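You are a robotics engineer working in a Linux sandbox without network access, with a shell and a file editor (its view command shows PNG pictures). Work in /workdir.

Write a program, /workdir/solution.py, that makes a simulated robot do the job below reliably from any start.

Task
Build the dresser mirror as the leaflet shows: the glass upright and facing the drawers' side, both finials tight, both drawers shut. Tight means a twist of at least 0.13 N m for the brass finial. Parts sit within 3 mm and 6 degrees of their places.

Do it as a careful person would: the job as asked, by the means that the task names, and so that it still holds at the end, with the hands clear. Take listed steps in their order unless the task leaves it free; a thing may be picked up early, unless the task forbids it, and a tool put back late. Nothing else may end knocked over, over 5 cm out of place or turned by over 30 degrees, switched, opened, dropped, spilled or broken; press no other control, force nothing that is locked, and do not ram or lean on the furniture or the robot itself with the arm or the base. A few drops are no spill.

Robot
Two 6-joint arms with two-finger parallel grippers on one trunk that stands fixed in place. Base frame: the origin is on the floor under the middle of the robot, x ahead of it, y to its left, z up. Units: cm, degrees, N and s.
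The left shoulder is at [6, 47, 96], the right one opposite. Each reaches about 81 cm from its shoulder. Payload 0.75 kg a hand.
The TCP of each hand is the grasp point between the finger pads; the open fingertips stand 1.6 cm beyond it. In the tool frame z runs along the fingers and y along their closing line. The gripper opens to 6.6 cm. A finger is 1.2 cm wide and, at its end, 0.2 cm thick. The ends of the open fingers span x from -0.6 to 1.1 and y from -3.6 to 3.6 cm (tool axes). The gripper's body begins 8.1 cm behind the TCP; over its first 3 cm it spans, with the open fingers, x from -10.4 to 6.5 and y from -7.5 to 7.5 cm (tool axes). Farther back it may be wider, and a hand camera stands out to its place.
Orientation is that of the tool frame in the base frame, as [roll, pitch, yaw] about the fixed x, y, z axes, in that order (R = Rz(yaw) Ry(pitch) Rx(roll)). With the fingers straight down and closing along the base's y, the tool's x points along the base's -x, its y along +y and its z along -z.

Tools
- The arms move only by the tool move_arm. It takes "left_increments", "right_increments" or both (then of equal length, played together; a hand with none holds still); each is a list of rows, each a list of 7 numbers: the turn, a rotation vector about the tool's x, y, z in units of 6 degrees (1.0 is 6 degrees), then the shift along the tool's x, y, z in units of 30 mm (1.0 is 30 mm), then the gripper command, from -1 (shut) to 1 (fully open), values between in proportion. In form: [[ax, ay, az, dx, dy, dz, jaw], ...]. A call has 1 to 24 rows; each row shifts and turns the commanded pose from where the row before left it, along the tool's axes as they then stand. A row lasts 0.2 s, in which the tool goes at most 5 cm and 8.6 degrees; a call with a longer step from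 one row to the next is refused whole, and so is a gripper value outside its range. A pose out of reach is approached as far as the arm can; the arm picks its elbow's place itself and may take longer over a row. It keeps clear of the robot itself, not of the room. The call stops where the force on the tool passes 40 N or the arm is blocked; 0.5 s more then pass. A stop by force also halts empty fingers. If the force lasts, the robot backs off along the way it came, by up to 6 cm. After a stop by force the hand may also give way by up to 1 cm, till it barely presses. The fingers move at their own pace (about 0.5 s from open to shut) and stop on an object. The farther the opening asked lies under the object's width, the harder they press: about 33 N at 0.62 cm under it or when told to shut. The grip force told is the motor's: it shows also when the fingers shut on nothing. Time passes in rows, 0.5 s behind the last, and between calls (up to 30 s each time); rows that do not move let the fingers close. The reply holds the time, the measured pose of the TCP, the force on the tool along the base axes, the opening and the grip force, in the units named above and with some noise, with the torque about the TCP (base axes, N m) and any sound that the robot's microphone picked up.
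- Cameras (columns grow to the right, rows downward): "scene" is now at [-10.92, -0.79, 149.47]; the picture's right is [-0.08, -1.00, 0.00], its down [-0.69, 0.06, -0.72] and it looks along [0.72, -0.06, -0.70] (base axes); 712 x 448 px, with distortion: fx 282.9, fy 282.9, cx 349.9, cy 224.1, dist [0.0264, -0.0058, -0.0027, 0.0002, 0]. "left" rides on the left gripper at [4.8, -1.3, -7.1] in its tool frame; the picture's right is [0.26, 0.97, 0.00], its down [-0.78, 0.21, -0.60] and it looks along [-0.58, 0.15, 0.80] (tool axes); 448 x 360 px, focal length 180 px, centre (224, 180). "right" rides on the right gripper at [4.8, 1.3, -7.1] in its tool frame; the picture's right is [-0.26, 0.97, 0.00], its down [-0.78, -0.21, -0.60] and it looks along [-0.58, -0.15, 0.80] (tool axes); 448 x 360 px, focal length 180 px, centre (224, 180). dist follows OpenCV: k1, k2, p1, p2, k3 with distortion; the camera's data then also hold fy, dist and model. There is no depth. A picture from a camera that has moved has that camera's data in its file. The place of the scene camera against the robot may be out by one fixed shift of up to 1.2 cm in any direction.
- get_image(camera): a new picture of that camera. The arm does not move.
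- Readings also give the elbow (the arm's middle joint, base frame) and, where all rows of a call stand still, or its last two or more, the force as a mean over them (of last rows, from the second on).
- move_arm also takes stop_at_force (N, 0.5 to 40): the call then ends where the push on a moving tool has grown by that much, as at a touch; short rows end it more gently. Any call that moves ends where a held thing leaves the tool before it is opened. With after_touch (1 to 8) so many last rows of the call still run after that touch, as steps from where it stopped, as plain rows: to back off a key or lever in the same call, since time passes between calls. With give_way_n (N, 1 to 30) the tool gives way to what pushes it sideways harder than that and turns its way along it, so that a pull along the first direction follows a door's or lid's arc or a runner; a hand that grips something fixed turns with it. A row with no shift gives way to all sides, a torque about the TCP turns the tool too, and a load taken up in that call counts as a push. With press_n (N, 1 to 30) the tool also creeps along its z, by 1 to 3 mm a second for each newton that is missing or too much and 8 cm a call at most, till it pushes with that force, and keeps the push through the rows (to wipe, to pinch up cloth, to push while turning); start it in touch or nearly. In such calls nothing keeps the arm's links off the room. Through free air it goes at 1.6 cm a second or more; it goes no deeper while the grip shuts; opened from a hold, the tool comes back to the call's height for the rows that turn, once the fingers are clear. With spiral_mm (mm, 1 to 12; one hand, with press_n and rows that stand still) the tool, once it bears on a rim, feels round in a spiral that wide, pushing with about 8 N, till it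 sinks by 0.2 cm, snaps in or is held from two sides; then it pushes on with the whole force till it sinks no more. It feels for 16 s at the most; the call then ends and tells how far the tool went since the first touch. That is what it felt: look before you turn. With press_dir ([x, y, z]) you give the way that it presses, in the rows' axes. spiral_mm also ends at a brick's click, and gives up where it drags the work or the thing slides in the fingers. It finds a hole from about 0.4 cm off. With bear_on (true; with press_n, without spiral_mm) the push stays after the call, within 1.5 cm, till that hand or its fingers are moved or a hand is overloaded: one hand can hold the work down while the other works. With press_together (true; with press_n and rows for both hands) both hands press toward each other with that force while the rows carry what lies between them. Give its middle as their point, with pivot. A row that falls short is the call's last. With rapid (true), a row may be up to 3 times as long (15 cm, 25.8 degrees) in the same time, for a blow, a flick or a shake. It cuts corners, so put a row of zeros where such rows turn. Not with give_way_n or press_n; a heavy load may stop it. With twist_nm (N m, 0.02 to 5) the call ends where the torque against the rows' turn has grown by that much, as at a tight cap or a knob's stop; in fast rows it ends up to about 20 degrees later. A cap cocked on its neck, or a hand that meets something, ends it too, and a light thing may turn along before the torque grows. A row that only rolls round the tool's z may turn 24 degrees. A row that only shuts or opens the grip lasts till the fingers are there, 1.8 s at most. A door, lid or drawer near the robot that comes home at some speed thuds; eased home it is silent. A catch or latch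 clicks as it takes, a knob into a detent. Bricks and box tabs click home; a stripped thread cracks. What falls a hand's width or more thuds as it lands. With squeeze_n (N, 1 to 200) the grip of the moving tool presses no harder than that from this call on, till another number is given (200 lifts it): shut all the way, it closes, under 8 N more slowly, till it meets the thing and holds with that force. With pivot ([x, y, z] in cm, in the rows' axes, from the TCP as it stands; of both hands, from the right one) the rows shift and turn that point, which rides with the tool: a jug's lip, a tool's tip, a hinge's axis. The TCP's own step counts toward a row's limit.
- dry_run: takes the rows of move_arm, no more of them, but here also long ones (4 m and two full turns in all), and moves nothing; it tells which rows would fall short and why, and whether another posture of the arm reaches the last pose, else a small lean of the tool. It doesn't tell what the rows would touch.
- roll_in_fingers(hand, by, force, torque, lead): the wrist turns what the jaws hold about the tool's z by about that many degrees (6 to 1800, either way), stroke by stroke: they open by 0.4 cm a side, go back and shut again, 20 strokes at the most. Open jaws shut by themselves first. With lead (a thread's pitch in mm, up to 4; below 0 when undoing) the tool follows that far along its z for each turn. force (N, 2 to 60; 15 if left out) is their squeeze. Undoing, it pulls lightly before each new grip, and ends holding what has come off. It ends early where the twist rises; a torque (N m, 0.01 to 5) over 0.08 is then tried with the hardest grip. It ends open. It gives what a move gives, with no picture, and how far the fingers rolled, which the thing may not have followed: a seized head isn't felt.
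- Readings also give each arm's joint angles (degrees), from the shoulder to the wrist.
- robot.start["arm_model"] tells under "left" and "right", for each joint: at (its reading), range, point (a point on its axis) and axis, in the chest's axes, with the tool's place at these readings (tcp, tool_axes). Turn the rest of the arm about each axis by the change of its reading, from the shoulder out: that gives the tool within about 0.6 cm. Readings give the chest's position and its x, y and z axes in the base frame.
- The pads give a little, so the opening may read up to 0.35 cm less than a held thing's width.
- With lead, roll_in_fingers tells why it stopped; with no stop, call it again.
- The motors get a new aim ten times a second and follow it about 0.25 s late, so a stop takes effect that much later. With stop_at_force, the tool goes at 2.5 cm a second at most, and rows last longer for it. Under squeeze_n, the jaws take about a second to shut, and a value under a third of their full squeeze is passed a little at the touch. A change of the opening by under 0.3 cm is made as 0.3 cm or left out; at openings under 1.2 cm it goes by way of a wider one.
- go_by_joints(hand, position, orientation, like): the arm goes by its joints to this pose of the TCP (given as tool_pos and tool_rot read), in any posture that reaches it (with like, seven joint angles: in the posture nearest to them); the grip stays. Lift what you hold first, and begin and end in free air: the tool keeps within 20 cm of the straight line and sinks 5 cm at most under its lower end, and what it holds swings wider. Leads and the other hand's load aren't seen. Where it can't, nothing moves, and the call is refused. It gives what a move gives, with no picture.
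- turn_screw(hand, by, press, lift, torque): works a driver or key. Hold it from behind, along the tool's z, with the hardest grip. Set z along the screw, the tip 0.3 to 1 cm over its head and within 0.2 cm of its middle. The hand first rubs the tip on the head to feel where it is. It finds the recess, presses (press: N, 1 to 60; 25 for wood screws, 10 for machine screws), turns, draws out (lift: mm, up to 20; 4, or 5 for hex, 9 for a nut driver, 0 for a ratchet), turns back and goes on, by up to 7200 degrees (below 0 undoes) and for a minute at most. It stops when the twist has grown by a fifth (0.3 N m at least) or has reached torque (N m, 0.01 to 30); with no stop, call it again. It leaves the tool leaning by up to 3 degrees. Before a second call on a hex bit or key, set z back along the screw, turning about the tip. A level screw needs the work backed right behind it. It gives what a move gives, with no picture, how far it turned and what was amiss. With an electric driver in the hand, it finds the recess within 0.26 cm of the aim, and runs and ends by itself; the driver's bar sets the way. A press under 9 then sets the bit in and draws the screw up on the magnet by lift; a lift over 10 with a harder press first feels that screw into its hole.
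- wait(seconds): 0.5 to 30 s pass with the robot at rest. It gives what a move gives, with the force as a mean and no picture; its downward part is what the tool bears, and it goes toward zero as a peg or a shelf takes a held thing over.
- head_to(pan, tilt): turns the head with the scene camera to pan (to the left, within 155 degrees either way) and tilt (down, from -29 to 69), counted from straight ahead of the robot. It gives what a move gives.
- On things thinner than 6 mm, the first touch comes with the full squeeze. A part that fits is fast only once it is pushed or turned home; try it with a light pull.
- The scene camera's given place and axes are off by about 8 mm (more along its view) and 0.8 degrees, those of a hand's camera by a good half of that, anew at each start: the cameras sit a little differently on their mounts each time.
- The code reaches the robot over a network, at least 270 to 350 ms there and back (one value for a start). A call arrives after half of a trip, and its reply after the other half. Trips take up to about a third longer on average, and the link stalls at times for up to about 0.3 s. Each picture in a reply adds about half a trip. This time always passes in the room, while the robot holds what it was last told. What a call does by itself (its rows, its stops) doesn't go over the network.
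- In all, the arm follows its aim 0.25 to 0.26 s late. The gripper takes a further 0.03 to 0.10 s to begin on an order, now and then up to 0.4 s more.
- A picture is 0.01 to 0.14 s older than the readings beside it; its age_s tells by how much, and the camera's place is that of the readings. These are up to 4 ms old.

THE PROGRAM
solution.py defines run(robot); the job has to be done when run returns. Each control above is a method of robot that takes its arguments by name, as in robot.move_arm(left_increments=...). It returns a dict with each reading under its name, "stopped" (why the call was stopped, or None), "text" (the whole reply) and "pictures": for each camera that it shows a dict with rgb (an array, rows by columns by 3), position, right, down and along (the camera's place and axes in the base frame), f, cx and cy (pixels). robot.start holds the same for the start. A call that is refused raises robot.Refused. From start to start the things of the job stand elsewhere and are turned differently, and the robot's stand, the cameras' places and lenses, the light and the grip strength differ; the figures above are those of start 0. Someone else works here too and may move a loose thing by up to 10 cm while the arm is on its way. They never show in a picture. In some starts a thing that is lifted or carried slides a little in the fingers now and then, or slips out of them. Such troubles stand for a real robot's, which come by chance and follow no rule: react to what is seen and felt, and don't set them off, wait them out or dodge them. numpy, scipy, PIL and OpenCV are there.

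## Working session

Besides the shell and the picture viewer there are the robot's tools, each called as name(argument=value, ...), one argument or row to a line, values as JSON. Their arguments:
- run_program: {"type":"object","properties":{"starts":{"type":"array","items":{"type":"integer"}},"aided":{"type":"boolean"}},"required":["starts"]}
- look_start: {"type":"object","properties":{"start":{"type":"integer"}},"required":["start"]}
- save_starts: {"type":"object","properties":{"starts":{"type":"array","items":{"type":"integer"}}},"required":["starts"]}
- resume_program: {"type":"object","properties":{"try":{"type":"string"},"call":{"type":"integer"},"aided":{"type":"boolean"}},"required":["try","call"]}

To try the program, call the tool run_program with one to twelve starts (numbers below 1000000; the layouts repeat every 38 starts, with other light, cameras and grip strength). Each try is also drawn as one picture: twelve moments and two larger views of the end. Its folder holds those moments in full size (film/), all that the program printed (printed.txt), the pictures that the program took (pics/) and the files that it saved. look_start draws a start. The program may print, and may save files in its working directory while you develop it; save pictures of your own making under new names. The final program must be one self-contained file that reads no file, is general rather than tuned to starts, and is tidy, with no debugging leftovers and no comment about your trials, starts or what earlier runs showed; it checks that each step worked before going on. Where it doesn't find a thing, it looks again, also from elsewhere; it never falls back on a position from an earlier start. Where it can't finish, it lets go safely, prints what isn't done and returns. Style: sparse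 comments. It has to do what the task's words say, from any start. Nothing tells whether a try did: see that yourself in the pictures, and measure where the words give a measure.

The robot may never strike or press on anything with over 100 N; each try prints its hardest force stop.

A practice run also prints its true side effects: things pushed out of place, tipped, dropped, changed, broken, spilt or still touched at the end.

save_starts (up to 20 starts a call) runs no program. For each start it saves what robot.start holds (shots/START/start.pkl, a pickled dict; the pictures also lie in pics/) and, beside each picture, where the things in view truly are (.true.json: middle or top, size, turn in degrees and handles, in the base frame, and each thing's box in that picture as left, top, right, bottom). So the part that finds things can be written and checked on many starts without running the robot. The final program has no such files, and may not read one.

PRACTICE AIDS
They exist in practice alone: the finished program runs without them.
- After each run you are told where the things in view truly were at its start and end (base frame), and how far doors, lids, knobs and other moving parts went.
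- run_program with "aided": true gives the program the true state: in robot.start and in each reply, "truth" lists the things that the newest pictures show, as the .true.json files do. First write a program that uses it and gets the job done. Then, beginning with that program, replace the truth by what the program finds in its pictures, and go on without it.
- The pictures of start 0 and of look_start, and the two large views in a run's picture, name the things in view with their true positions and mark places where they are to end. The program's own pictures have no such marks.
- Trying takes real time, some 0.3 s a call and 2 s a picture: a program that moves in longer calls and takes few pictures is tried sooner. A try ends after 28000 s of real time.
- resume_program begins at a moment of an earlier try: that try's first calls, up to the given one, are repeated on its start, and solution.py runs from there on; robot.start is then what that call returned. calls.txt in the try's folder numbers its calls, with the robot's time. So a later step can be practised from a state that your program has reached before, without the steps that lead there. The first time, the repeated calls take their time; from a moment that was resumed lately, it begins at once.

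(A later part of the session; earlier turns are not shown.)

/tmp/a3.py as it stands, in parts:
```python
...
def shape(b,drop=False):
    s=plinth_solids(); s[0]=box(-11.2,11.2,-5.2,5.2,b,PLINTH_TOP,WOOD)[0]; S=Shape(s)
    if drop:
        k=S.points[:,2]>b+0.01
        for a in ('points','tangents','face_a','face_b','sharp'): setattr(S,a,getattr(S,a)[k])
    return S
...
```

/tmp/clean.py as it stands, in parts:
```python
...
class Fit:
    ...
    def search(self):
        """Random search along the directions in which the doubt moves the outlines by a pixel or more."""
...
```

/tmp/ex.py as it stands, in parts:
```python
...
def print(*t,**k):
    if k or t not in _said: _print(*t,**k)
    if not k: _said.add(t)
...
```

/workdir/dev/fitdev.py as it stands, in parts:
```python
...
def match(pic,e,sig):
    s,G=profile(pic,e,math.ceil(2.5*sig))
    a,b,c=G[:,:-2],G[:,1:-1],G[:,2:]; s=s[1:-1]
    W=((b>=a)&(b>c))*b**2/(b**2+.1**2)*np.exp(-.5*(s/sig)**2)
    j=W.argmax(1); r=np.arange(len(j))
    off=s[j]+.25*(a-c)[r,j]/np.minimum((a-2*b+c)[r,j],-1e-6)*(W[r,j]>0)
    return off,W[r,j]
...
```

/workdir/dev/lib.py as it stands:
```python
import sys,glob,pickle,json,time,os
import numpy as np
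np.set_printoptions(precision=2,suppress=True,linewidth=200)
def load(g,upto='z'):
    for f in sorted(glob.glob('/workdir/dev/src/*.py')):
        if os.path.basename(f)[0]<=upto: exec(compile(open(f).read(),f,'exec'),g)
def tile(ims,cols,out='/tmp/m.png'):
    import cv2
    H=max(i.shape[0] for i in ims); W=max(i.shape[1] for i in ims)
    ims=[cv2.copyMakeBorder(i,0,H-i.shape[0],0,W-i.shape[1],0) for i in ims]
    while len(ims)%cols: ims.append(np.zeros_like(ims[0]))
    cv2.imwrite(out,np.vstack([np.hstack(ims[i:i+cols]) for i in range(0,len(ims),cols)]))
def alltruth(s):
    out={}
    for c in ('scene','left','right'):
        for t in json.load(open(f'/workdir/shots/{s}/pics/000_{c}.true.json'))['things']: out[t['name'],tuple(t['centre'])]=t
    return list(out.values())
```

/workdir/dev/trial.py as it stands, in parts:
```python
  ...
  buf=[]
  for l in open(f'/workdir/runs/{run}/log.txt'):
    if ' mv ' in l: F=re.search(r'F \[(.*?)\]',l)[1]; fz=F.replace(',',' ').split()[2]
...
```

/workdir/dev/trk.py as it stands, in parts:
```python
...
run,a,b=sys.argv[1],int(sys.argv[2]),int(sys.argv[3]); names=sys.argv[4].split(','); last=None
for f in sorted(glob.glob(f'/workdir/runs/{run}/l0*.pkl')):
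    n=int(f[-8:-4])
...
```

run_program(
  starts=[76,78,79,81,84,85],
  aided=true,
)

```text
start 76: the program ran to its end; ended at 3615 s after 863 calls; force stops 0; side effects: mr upright0 on the floor; picture: runs/038_start76/film.png
truly, at the start (base frame, cm): mirror plinth middle [55.0, 8.6, 77.8], turned 160.0 degrees; mirror upright middle [42.4, 29.5, 76.8], turned -64.0 degrees; trinket drawer middle [60.7, 24.9, 76.7], turned -80.0 degrees; mirror upright middle [48.4, 29.5, 76.8], turned -64.0 degrees; trinket drawer middle [48.7, -16.1, 76.7], turned 92.0 degrees; framed mirror middle [64.7, -19.8, 82.0], turned -90.0 degrees; crest rail middle [59.3, -26.6, 76.7], turned 91.0 degrees; brass finial middle [39.4, 9.2, 76.1], turned 47.0 degrees; brass finial middle [46.8, -8.9, 76.1], turned -115.0 degrees; mirror project board middle [53.1, 5.1, 75.2], turned -90.0 degrees
truly, at the end (base frame, cm): mirror plinth middle [42.3, -1.4, 77.8], turned -94.0 degrees; trinket drawer middle [60.6, 24.9, 76.7], turned -80.0 degrees; mirror upright middle [44.1, 7.3, 89.1], turned -94.0 degrees; trinket drawer middle [46.7, -39.6, 75.8], turned -148.0 degrees; framed mirror middle [64.7, -19.8, 82.0], turned -90.0 degrees; crest rail middle [59.3, -26.6, 76.7], turned 91.0 degrees; brass finial middle [45.7, 62.1, 75.8], turned 139.0 degrees; brass finial middle [42.4, -47.7, 75.2], turned -110.0 degrees
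dropping upright from [39.93  8.88 91.21]
Trying again: dropped.
Trying again: the upright is not in sight.
Trying again: the upright is not where it was.
Not done: mirror, upright, rail, drawer, drawer, finial, finial

start 78: the program ran to its end; ended at 2420 s after 912 calls; force stops 0; side effects: mr finial0 on the floor; picture: runs/038_start78/film.png
truly, at the start (base frame, cm): mirror plinth middle [52.0, 5.0, 77.8], turned -90.0 degrees; mirror upright middle [36.5, 29.4, 76.8], turned -57.0 degrees; trinket drawer middle [58.9, 27.2, 76.7], turned -121.0 degrees; mirror upright middle [42.5, 29.4, 76.8], turned -57.0 degrees; trinket drawer middle [34.3, -2.2, 76.7], turned 60.0 degrees; framed mirror middle [58.5, -20.0, 82.0], turned -90.0 degrees; crest rail middle [47.9, -18.6, 76.7], turned 89.0 degrees; brass finial middle [31.9, -18.8, 76.1], turned 33.0 degrees; brass finial middle [32.4, -13.3, 76.1], turned -37.0 degrees; mirror project board middle [47.0, 5.0, 75.2], turned -90.0 degrees
truly, at the end (base frame, cm): mirror plinth middle [38.9, 1.6, 77.8], turned -88.0 degrees; mirror upright middle [39.8, 10.5, 89.1], turned -88.0 degrees; trinket drawer middle [58.9, 27.2, 76.7], turned -121.0 degrees; mirror upright middle [40.6, -7.1, 89.2], turned 91.0 degrees; trinket drawer middle [53.1, 58.3, 75.8], turned 26.0 degrees; framed mirror middle [40.2, 1.7, 89.5], turned -87.0 degrees; crest rail middle [40.1, 1.7, 99.0], turned 93.0 degrees; brass finial middle [40.7, -7.1, 100.2], turned -105.0 degrees
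dropping rail from [ 51.21 -42.19  83.67]
Trying again: dropped.
dropping finial from [ 25.84 -16.17  90.31]
Trying again: the finial is not in sight.
Not done: drawer, drawer, finial

start 79: the program ran to its end; ended at 3577 s after 861 calls; force stops 0; side effects: none; picture: runs/038_start79/film.png
truly, at the start (base frame, cm): mirror plinth middle [57.2, 9.4, 77.8], turned -166.0 degrees; mirror upright middle [41.4, 29.5, 76.8], turned -45.0 degrees; trinket drawer middle [59.8, 28.2, 76.7], turned 58.0 degrees; mirror upright middle [47.4, 29.6, 76.8], turned -45.0 degrees; trinket drawer middle [38.2, -24.0, 76.7], turned -4.0 degrees; framed mirror middle [64.8, -19.4, 82.0], turned -88.0 degrees; crest rail middle [57.6, -10.3, 76.7], turned 74.0 degrees; brass finial middle [40.5, 6.9, 76.1], turned 105.0 degrees; brass finial middle [47.5, -22.2, 76.1], turned -29.0 degrees; mirror project board middle [52.6, 5.3, 75.2], turned -88.0 degrees
truly, at the end (base frame, cm): mirror plinth middle [41.3, -0.5, 77.8], turned -89.0 degrees; trinket drawer middle [59.8, 28.2, 76.7], turned 58.0 degrees; mirror upright middle [42.8, -9.3, 89.1], turned 90.0 degrees; trinket drawer middle [38.2, -24.0, 76.7], turned -4.0 degrees; framed mirror middle [64.8, -19.4, 82.0], turned -88.0 degrees; crest rail middle [57.6, -10.3, 76.7], turned 74.0 degrees; brass finial middle [50.0, 54.2, 75.2], turned -119.0 degrees; brass finial middle [47.6, -22.0, 76.1], turned 45.0 degrees
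Trying again: the right arm was stopped in row 6 (right hand): the held thing left the tool.
dropping upright from [39.12  4.39 95.33]
Trying again: dropped.
Trying again: the upright is not in sight.
Trying again: the upright is not where it was.
Not done: mirror, upright, rail, drawer, drawer, finial, finial

start 81: the program ran to its end; ended at 3578 s after 841 calls; force stops 0; side effects: mr upright0 on the floor; picture: runs/038_start81/film.png
truly, at the start (base frame, cm): mirror plinth middle [57.0, 10.0, 77.8], turned -90.0 degrees; mirror upright middle [41.5, 34.4, 76.8], turned -54.0 degrees; trinket drawer middle [62.0, 32.5, 76.7], turned 31.0 degrees; mirror upright middle [47.5, 34.4, 76.8], turned -54.0 degrees; trinket drawer middle [40.1, -5.2, 76.7], turned 74.0 degrees; framed mirror middle [63.5, -15.0, 82.0], turned -90.0 degrees; crest rail middle [57.2, -16.8, 76.7], turned 106.0 degrees; brass finial middle [37.0, 11.7, 76.1], turned 9.0 degrees; brass finial middle [37.3, -15.5, 76.1], turned -28.0 degrees; mirror project board middle [52.0, 10.0, 75.2], turned -90.0 degrees
truly, at the end (base frame, cm): mirror plinth middle [41.2, 0.0, 77.8], turned -89.0 degrees; trinket drawer middle [61.9, 32.5, 76.7], turned 30.0 degrees; mirror upright middle [42.2, 8.8, 89.1], turned -90.0 degrees; trinket drawer middle [53.0, 55.3, 75.8], turned 30.0 degrees; framed mirror middle [63.5, -15.0, 82.0], turned -90.0 degrees; crest rail middle [57.2, -16.8, 76.7], turned 106.0 degrees; brass finial middle [52.8, -22.0, 76.7], turned -127.0 degrees; brass finial middle [47.4, -21.6, 76.7], turned 171.0 degrees
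dropping upright from [36.91  6.4  85.43]
Trying again: dropped.
Trying again: no grasp brings the upright to its place.
Trying again: the upright is not where it was.
Trying again: the upright is not in sight.
Not done: mirror, upright, rail, drawer, drawer, finial, finial

start 84: the program ran to its end; ended at 2450 s after 957 calls; force stops 0; side effects: mr finial1 on the floor; mr finial0 was dropped, not set down; mr upright0 was dropped, not set down; mr rail was dropped, not set down; picture: runs/038_start84/film.png
truly, at the start (base frame, cm): mirror plinth middle [57.3, 0.6, 77.8], turned -89.0 degrees; mirror upright middle [41.5, 24.9, 76.8], turned -47.0 degrees; trinket drawer middle [65.1, 25.7, 76.7], turned 19.0 degrees; mirror upright middle [47.5, 25.0, 76.8], turned -47.0 degrees; trinket drawer middle [40.7, -10.9, 76.7], turned 64.0 degrees; framed mirror middle [64.2, -24.3, 82.0], turned -89.0 degrees; crest rail middle [54.6, -33.1, 76.7], turned -122.0 degrees; brass finial middle [52.3, -13.9, 76.1], turned -91.0 degrees; brass finial middle [38.1, -31.4, 76.1], turned -162.0 degrees; mirror project board middle [52.3, 0.6, 75.2], turned -89.0 degrees
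truly, at the end (base frame, cm): mirror plinth middle [41.9, 0.0, 77.8], turned -85.0 degrees; mirror upright middle [43.9, -8.6, 89.1], turned 94.0 degrees; trinket drawer middle [65.1, 25.7, 76.7], turned 19.0 degrees; mirror upright middle [42.3, 8.9, 89.1], turned -85.0 degrees; trinket drawer middle [41.1, -56.4, 75.8], turned 75.0 degrees; framed mirror middle [43.1, 0.2, 89.4], turned -85.0 degrees; crest rail middle [43.0, 0.1, 99.0], turned -85.0 degrees; brass finial middle [43.9, -8.6, 100.2], turned 13.0 degrees
dropping upright from [41.93  4.13 99.95]
Trying again: dropped.
Trying again: the upright is not where it was.
dropping rail from [ 52.07  -9.36 102.75]
Trying again: the right arm was stopped in row 5 (right hand): the held thing left the tool.
dropping finial from [ 46.84  -7.8  113.22]
Trying again: the right arm was stopped in row 6 (right hand): the held thing left the tool.
Trying again: the finial is not where it was.
Trying again: the finial is not in sight.
Not done: drawer, drawer, finial

start 85: the program ran to its end; ended at 3885 s after 916 calls; force stops 0; side effects: mr upright0 on the floor; picture: runs/038_start85/film.png
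truly, at the start (base frame, cm): mirror plinth middle [57.7, 5.1, 77.8], turned -88.0 degrees; mirror upright middle [41.5, 29.1, 76.8], turned -51.0 degrees; trinket drawer middle [65.8, 29.0, 76.7], turned -169.0 degrees; mirror upright middle [47.5, 29.3, 76.8], turned -51.0 degrees; trinket drawer middle [41.0, -7.8, 76.7], turned -130.0 degrees; framed mirror middle [64.9, -19.7, 82.0], turned -88.0 degrees; crest rail middle [50.0, -18.2, 76.7], turned 179.0 degrees; brass finial middle [48.4, -28.5, 76.1], turned 36.0 degrees; brass finial middle [39.4, -25.7, 76.1], turned -15.0 degrees; mirror project board middle [52.7, 5.0, 75.2], turned -88.0 degrees
truly, at the end (base frame, cm): mirror plinth middle [41.6, 0.3, 77.8], turned -88.0 degrees; trinket drawer middle [65.8, 29.0, 76.7], turned -169.0 degrees; mirror upright middle [42.4, 9.1, 89.1], turned -89.0 degrees; trinket drawer middle [46.0, -49.4, 75.8], turned 62.0 degrees; framed mirror middle [64.9, -19.7, 82.0], turned -88.0 degrees; crest rail middle [50.0, -18.2, 76.7], turned 179.0 degrees; brass finial middle [48.6, -28.7, 76.1], turned -40.0 degrees; brass finial middle [39.5, -25.5, 76.1], turned 62.0 degrees
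dropping upright from [38.2   5.96 95.81]
Trying again: dropped.
Trying again: the upright is not in sight.
Trying again: the upright is not where it was.
Not done: mirror, upright, rail, drawer, drawer, finial, finial
```

```bash
cd /workdir/dev; cat > /tmp/c2.py <<'E'
import sys,re; sys.path.insert(0,'/workdir/dev')
from lib import *
import cv2
ims=[]
for s in (76,78,79,81,84,85):
    run=f'/workdir/runs/038_start{s}'; log=open(run+'/log.txt').read()
    for n,kind in re.findall(r'\[(\d+)\] DROP (\w+)',log):
        fs=[f for f in sorted(glob.glob(run+'/l0*.pkl')) if int(f[-8:-4])>int(n)]; out=[]; last=None
        for f in fs[:400]:
            d=pickle.load(open(f,'rb'))
            if d['png'][1].size and cv2.imdecode(d['png'],1).shape[1]<700: continue
            t=[(tuple(x['centre']),x['tilt']) for x in d['truth'] if x['name'].split()[-1]==kind and not (x['centre'][2]>88.9 and x['tilt']<3)]
            if last is None: 
                im=cv2.imdecode(d['png'],1)[150:400,170:540,::-1].copy(); cv2.putText(im,f'{s} {kind}',(3,14),0,.5,(0,255,255),1); ims.append((255*(im/255.)**.7).astype('u1'))
            if t!=last: out.append(f'{f[-8:-4]}:{t}'); last=t
            if len(out)>2: break
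        print(s,n,kind,*out)
    print('  sounds:',re.findall(r'\[(\d+)\] .*?\| .*?(thud|clatter|crack|break)',log)[:8])
tile(ims,3)
E
OMP_NUM_THREADS=1 python3 /tmp/c2.py | cut -c1-330
```

```text
76 149 upright 0158:[((19.5, 19.1, 1.0), 90), ((48.4, 29.5, 76.8), 90)] 0167:[((48.4, 29.5, 76.8), 90)] 0233:[]
  sounds: [('150', 'thud')]
78 251 rail 0259:[((52.4, -41.9, 76.3), 3)] 0310:[]
78 302 finial 0310:[((-9.8, -23.3, 1.2), 90), ((50.5, -29.5, 76.7), 0)] 0319:[((50.5, -29.5, 76.7), 0)] 0420:[]
  sounds: [('303', 'thud')]
79 127 upright 0145:[((47.4, 29.6, 76.8), 90)] 0287:[] 0361:[((15.7, 5.5, 5.7), 90)]
  sounds: [('128', 'thud')]
81 129 upright 0138:[((23.6, 12.9, 1.1), 90), ((47.5, 34.4, 76.8), 90)] 0147:[((47.5, 34.4, 76.8), 90)] 0283:[]
  sounds: [('130', 'thud')]
84 119 upright 0128:[((43.7, 6.7, 81.7), 90), ((47.5, 25.0, 76.8), 90)] 0331:[]
84 343 rail 0351:[((51.7, -8.7, 76.7), 0)] 0385:[]
84 414 finial 0432:[((49.1, -11.8, 76.1), 81), ((38.0, -31.7, 76.1), 90)] 0450:[((49.1, -11.8, 76.1), 81), ((47.5, -17.3, 1.2), 90)] 0454:[((49.1, -11.8, 76.1), 81)]
  sounds: [('120', 'thud'), ('344', 'thud'), ('415', 'thud'), ('445', 'thud'), ('446', 'thud')]
85 87 upright 0096:[((-4.2, 55.5, 1.1), 90), ((47.5, 29.3, 76.8), 90)] 0105:[((47.5, 29.3, 76.8), 90)] 0192:[]
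  sounds: [('88', 'thud'), ('89', 'thud')]
```

View /tmp/m.png

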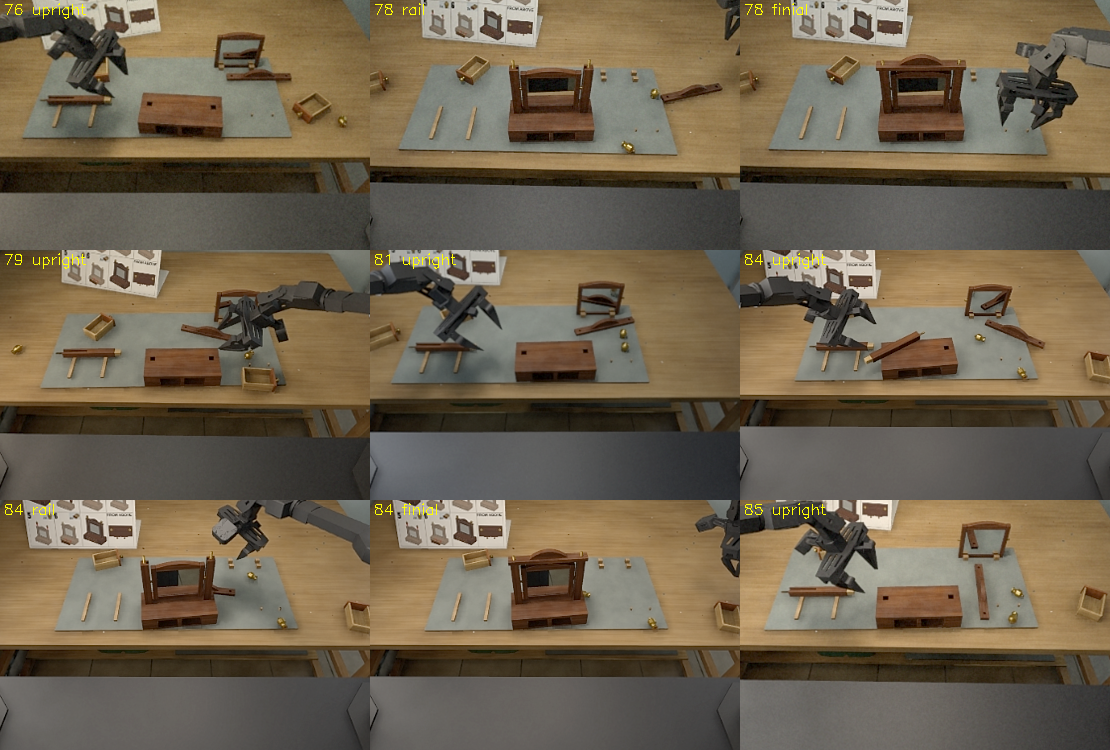

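```bash
cd /workdir/dev; cat > /tmp/c3.py <<'E'
import glob,re
for run in sorted(glob.glob('/workdir/runs/0[23]*')):
    try: L=open(run+'/log.txt').read().split('\n')
    except: continue
    clock={}
    for l in open(run+'/calls.txt'):
        m=re.match(r'\s*(\d+)\D+?([\d.]+)',l)
        if m: clock[int(m[1])]=float(m[2])
    for i,l in enumerate(L):
        if re.search('move_arm.*left the tool|TROUBLE.*slipped from',l):
            j=max(k for k in range(i) if re.search(r'jaw . 0.0',L[k])); kind=[x for x in L[:i] if '] plan' in x][-1].split()[2]
            nx=[x for x in L[i:] if ' jaw ' in x][0]; num=lambda s:int(re.match(r'\[(\d+)',s)[1])
            print(run[-11:],kind,'DROP' if any('DROP' in x for x in L[j:i]) else '',num(L[j]),num(l),re.findall(r'row \d+',l)[:1],L[j].split('[')[-1],nx.split('[')[-1],clock.get(num(l),0)-clock.get(num(L[j]),0))
E
python3 /tmp/c3.py; sed -n 440,447p ../runs/038_start84/calls.txt | cut -c1-150; sed -n '/^def route/,/^def viewpoint/p' src/h_space.py
```

```text
022_start20 upright  136 138 ['row 6'] 46.79 43.03 77.52] 46.72 43.02 81.3 ] 3.3000000000000114
022_start20 rail  244 246 ['row 6'] 55.06 -9.67 78.1 ] 55.07 -9.65 82.02] 3.3999999999999773
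030_start15 mirror  512 515 ['row 5']  50.65 -18.69  88.46]  50.57 -18.58  91.11] 5.899999999999864
030_start15 finial  770 814 ['row 11']  42.28 -33.03  77.24]  59.84 -18.36 106.93] 207.29999999999973
030_start26 finial  63 65 ['row 5'] 43.31 -4.63 77.  ] 43.25 -4.7  80.73] 3.4000000000000057
035_start44 mirror  187 191 ['row 5']  61.34 -20.87  88.07]  61.92 -20.81  90.91] 7.7999999999999545
035_start49 finial  46 50 ['row 5'] 34.46  6.56 76.65] 45.7  14.5  85.61] 6.5
035_start52 rail  46 48 ['row 5']  49.98 -31.21  76.89]  49.75 -31.22  80.58] 3.5999999999999943
035_start52 upright  118 122 ['row 6'] 38.09  1.26 82.95] 38.49  2.   97.41] 6.199999999999989
036_start58 upright  140 142 ['row 6'] 46.89 38.87 77.79] 46.8  38.86 81.47] 3.3999999999999773
036_start72 finial  436 440 ['row 4']  31.21 -14.55  77.31]  31.13 -14.39  89.87] 6.400000000000091
036_start72 finial  454 456 ['row 6']  45.85 -18.61  77.22]  45.74 -18.71  81.03] 3.7000000000000455
037_start75 drawer  43 51 ['row 7'] 45.39 -5.14 81.82] 41.15 10.37 82.3 ] 15.700000000000017
038_start79 upright  101 103 ['row 6'] 40.56  1.   82.62] 40.65  1.08 86.38] 3.5
038_start84 finial  394 396 ['row 5']  39.2  -31.47  76.81]  39.31 -31.38  80.63] 3.3999999999999773
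038_start84 finial  441 445 ['row 6']  39.21 -31.71  77.14]  38.41 -22.98  86.32] 6.5
440 1095.0 s move_arm
441 1096.5 s move_arm
442 1097.6 s go_by_joints
443 1099.6 s move_arm
444 1099.9 s get_image
445 1103.0 s move_arm
446 1104.6 s move_arm
447 1105.7 s go_by_joints
def route(arm, goal, fixed, room=TRANSIT_GAP):
    """Corners of a free way through joint space from where the arm is; a narrow one if there is no other."""
    side, start, rng = arm.side, arm.angles(), arm.world.rng
    ends = np.array([start, goal])
    raised = [inverse(side, shift(z=h) @ forward(side, ends)) for h in (4, 10, 18)]
    drawn_back = [ends + np.radians([0, -a, b, 0, 0, 0]) for a, b in ((12, 0), (25, 10), (40, 35))]
    scattered = start + rng.random((40, 6)) * (goal - start) + np.radians(rng.normal((0, -20, 10, 0, 0, 0), 20, (40, 6)))
    nodes = np.vstack([*raised, *drawn_back, REST, scattered])
    nodes = nodes[np.isfinite(strain(nodes))]
    nodes = np.vstack([ends, nodes[clearance(arm.hull(nodes), fixed) >= room]])
    tight = clearance(arm.hull(ends), fixed)
    lengths, free = travel(nodes[:, None], nodes) + 8, set()

    def is_free(a, b):
        q = np.linspace(nodes[a], nodes[b], math.ceil(lengths[a, b] / 1.5))
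        needed = np.minimum((tight - 0.25 + 0.12 * travel(q[:, None], ends)).min(1), room)
        return (clearance(arm.hull(q), fixed) >= needed).all()

    while True:
        toward_goal = csgraph.dijkstra(lengths, indices=1, return_predecessors=True)[1]
        if toward_goal[0] < 0 and room > 0.7:
            return route(arm, goal, fixed, 0.65 * room)
        if toward_goal[0] < 0:
            raise Trouble(f"the {arm.name} arm has no free way")
        way = [0]
        while way[-1] != 1:
            way.append(toward_goal[way[-1]])
        for a, b in zip(way, way[1:]):
            if (a, b) not in free and not is_free(a, b):
                lengths[a, b] = lengths[b, a] = np.inf
                break
            free.add((a, b))
        else:
            return nodes[way]


def viewpoint(arm, points, distance, fixed, slope=65, unlike=(), along=None):
```

```bash
cd /workdir/dev; wc -l src/*.py; cat src/h_space.py
```

```text
   129 src/a_geometry.py
   100 src/b_solids.py
    83 src/c_parts.py
    74 src/d_robot.py
   133 src/e_vision.py
   205 src/f_belief.py
   167 src/g_arm.py
   149 src/h_space.py
   185 src/i_world.py
   315 src/j_find.py
   168 src/k_grasp.py
   327 src/m_skills.py
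    88 src/n_plinth.py
   521 src/p_build.py
  2644 total
# ---------------------------------------------------------------- room to move

FINGER_SPANS = [(-0.15, 0.92, 0, 0.3, 1.1, 1.9), (-0.45, 1.08, 0, 0.62, 0.3, 1.1), (-0.8, 1.28, 0, 1.07, -0.7, 0.3),
                (-1.3, 1.55, 0.1, 1.7, -2, -0.7), (-1.9, 1.9, 0.25, 2.45, -3.5, -2), (-2.6, 2.7, 0.35, 3, -8.1, -3.5)]
SAFE_LOWER, SAFE_UPPER = np.radians([[-150, -90, 24, -165, 12, -167], [150, 68.5, 165, 165, 121, 167]])
LEVERS = np.array([55, 55, 45, 15, 22, 10])
REST = np.radians([-5, -25, 110, 0, 85, 0])
TRANSIT_GAP = 2.0


def boxes(spans, margin=0.0):
    """Poses of the middles, and half sizes, of boxes given as x0, x1, y0, y1, z0, z1."""
    spans = np.reshape(spans, (-1, 3, 2))
    return shifts(spans.mean(2)), np.abs(spans[..., 1] - spans[..., 0]) / 2 + margin


def boxes_of(shape, margin=0.0):
    return boxes([np.column_stack([s.corners.min(0), s.corners.max(0)]) for s in shape.solids if s.material != HOLE],
                 margin)


def moved(T, group, margin=0.0):
    return T[..., None, :, :] @ group[0], group[1] + margin


def joined(groups):
    return np.concatenate([g[0] for g in groups], axis=-3), np.concatenate([g[1] for g in groups])


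FINGER_BOXES = {s: boxes(np.array(FINGER_SPANS) * (1, 1, s, s, 1, 1)) for s in BOTH}
PALM, FOREARM_HULL, UPPER_ARM_HULL = boxes(HAND_BOXES, 0.5), boxes(FOREARM_BOX, 1), boxes(UPPER_ARM_BOX, 1)
BULKY = len(HAND_BOXES) + 2
PLATFORM = boxes([-40, 19, -70, 70, 0, 85])


def hand_boxes(T, opening):
    return joined([moved(T @ shifts(np.multiply.outer(opening, Y) * s / 2), FINGER_BOXES[s]) for s in BOTH]
                  + [moved(T, PALM)])


def arm_boxes(side, q, opening):
    """The fingers' boxes, then the bulky ones with a margin."""
    frames = links(side, q)
    return joined([hand_boxes(frames[6], opening), moved(frames[3], FOREARM_HULL), moved(frames[1], UPPER_ARM_HULL)])


def separation(M, a, b):
    """Widest gap along a separating axis between boxes of half sizes a, placed at M, and boxes b at the origin."""
    R, t, span = M[:, :3, :3], M[:, :3, 3], np.abs(M[:, :3, :3])
    gaps = [np.abs(t) - b - np.einsum("nij,nj->ni", span, a),
            np.abs(np.einsum("ni,nij->nj", t, R)) - a - np.einsum("ni,nij->nj", b, span)]
    for i, j, k in ((0, 1, 2), (1, 2, 0), (2, 0, 1)):
        across = (np.abs(t[:, k, None] * R[:, j] - t[:, j, None] * R[:, k])
                  - b[:, j, None] * span[:, k] - b[:, k, None] * span[:, j]
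                  - a[:, (1, 2, 0)] * span[:, i][:, (2, 0, 1)] - a[:, (2, 0, 1)] * span[:, i][:, (1, 2, 0)])
        gaps.append((across - 1e-3) / np.sqrt(np.maximum(1 - R[:, i] ** 2, 1e-9)))
    return np.hstack(gaps).max(1)


def clearance(moving, fixed, cap=TRANSIT_GAP + 0.5):
    """Least gap to the fixed boxes for each placing of the moving ones, up to cap; negative where they overlap."""
    (A, a), (B, b) = moving, fixed
    shape, A, to_b = A.shape[:-3], A.reshape(-1, len(a), 4, 4), inv(B)
    least = np.full(len(A), float(cap))
    for first in range(0, len(A), 200):
        local = A[first:first + 200, :, :3, 3] @ to_b[:, :3, :3].reshape(-1, 3).T + to_b[:, :3, 3].ravel()
        outside = np.maximum(np.abs(local.reshape(-1, len(a), len(b), 3)) - b, 0)
        n, m, k = np.nonzero(np.einsum("...i,...i", outside, outside) < (np.linalg.norm(a, axis=1)[:, None] + cap) ** 2)
        np.minimum.at(least, first + n, separation(to_b[k] @ A[first + n, m], a[m], b[k]))
    return least.reshape(shape)


def strain(q):
    """How awkward the postures are; infinite where they are out of bounds."""
    room = np.nan_to_num(np.minimum(q - SAFE_LOWER, SAFE_UPPER - q), nan=-1) / DEG
    cost = (np.maximum(1 - room / (20, 14, 25, 40, 20, 15), 0) ** 2).sum(-1)
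    return np.where(room.min(-1) >= 0, cost, np.inf)


def travel(a, b):
    return np.linalg.norm((a - b) * LEVERS, axis=-1)


def route(arm, goal, fixed, room=TRANSIT_GAP):
    """Corners of a free way through joint space from where the arm is; a narrow one if there is no other."""
    side, start, rng = arm.side, arm.angles(), arm.world.rng
    ends = np.array([start, goal])
    raised = [inverse(side, shift(z=h) @ forward(side, ends)) for h in (4, 10, 18)]
    drawn_back = [ends + np.radians([0, -a, b, 0, 0, 0]) for a, b in ((12, 0), (25, 10), (40, 35))]
    scattered = start + rng.random((40, 6)) * (goal - start) + np.radians(rng.normal((0, -20, 10, 0, 0, 0), 20, (40, 6)))
    nodes = np.vstack([*raised, *drawn_back, REST, scattered])
    nodes = nodes[np.isfinite(strain(nodes))]
    nodes = np.vstack([ends, nodes[clearance(arm.hull(nodes), fixed) >= room]])
    tight = clearance(arm.hull(ends), fixed)
    lengths, free = travel(nodes[:, None], nodes) + 8, set()

    def is_free(a, b):
        q = np.linspace(nodes[a], nodes[b], math.ceil(lengths[a, b] / 1.5))
        needed = np.minimum((tight - 0.25 + 0.12 * travel(q[:, None], ends)).min(1), room)
        return (clearance(arm.hull(q), fixed) >= needed).all()

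    while True:
        toward_goal = csgraph.dijkstra(lengths, indices=1, return_predecessors=True)[1]
        if toward_goal[0] < 0 and room > 0.7:
            return route(arm, goal, fixed, 0.65 * room)
        if toward_goal[0] < 0:
            raise Trouble(f"the {arm.name} arm has no free way")
        way = [0]
        while way[-1] != 1:
            way.append(toward_goal[way[-1]])
        for a, b in zip(way, way[1:]):
            if (a, b) not in free and not is_free(a, b):
                lengths[a, b] = lengths[b, a] = np.inf
                break
            free.add((a, b))
        else:
            return nodes[way]


def viewpoint(arm, points, distance, fixed, slope=65, unlike=(), along=None):
    """Joint angles from which the arm's camera sees the points.

    unlike: lines of sight to shun, each as a heading with its weight; along: a heading to prefer.
    """
    centre, mount = points.mean(0), arm.camera.mean
    gaze = inv(pose(frame(mount[:3, :3] @ (0, -0.42, 1), X), mount[:3, 3]))
    azimuth, dip, roll, far = [a.ravel() for a in np.meshgrid(
        np.arange(0, 360, 22.5) * DEG, np.radians([20, 35, 50, 65, 80]), np.arange(0, 360, 45) * DEG,
        (1, 1.3, 1.7, 2.2))]
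    eyes = shift(*centre) @ spins(2, azimuth) @ spins(1, 90 * DEG + dip) @ shifts(np.outer(-far * distance, Z))
    q = inverse(arm.side, eyes @ spins(2, roll) @ gaze)
    cost = strain(q) + np.nan_to_num(travel(q, arm.angles())) / 150 + ((dip / DEG - slope) / 35) ** 2 + 2 * np.log(far)
    for shunned, weight in unlike:
        cost += weight * np.cos(azimuth - shunned) ** 2
    if along is not None:
        cost -= 4 * np.cos(azimuth - along)
    order = np.argsort(cost)[:np.isfinite(cost).sum()]
    if len(order):
        order = order[clearance(arm.hull(q[order]), fixed) >= TRANSIT_GAP][:40]
    if not len(order):
        raise Trouble(f"the {arm.name} arm has no place to look from")
    items = arm.world.placed(without=arm)[1]
    for i in order:
        rays = points - eyes[i, :3, 3]
        length = np.linalg.norm(rays, axis=1)
        cost[i] += 5 * np.mean(cast(items, eyes[i, :3, 3], rays / length[:, None])[0] < length - 1.8)
    return q[order[cost[order].argmin()]]
```

```bash
cd /workdir/dev; cat clean.py; cat mk.sh; cat ex10.py; ls /workdir /workdir/dev
```

```text
# builds the final program: no logging, no hooks
import glob,re,sys,py_compile
out=[]
for f in sorted(glob.glob('/workdir/dev/src/*.py')):
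    lines=[l for l in open(f).read().split('\n') if not re.match(r'\s*(say\(|checkpoint\(|world\.trials = trials)',l)]
    out.append('\n'.join(lines).strip('\n'))
s=re.sub(r'\n{4,}','\n\n\n','\n\n\n'.join(out))+'\n'
for w in ('say(','checkpoint','DEV','deg6','traceback','open('): assert w not in s,w
dest=sys.argv[1] if sys.argv[1:] else '/workdir/solution.py'
open(dest,'w').write(s); py_compile.compile(dest,doraise=True); print(dest,len(s.split('\n')),'lines; longest',max(map(len,s.split('\n'))))
#!/bin/sh
cd /workdir/dev; cat src/*.py hooks.py "$@" > ../solution.py; python3 -m py_compile ../solution.py && echo built; date
_run,_Builder=run,Builder
_print,_said=print,set()
def print(*t,**k):
    if k or t not in _said: _print(*t,**k)
    if not k: _said.add(t)
def run(robot):
    def job(w):
        global Builder
        Builder=lambda r:w
        _run(robot)
    guarded(robot,job)
/workdir:
__pycache__
dev
pics
runs
shots
solution.py
start0

/workdir/dev:
avg.py
base0.py
cal.py
clean.py
ed.py
ex1.py
ex10.py
ex11.py
ex12.py
ex13.py
ex14.py
ex15.py
ex2.py
ex3.py
ex4.py
ex5.py
ex6.py
ex7.py
ex8.py
ex9.py
fitdev.py
fpar.json
hooks.py
kin.py
lg
lib.py
mk.sh
mont.py
mounts.npy
off.py
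par.json
par.py
res.sh
sheet.py
src
t3.py
t6.py
trial.py
tries.py
trk.py
zb.py
zoom.py
zp.py
```

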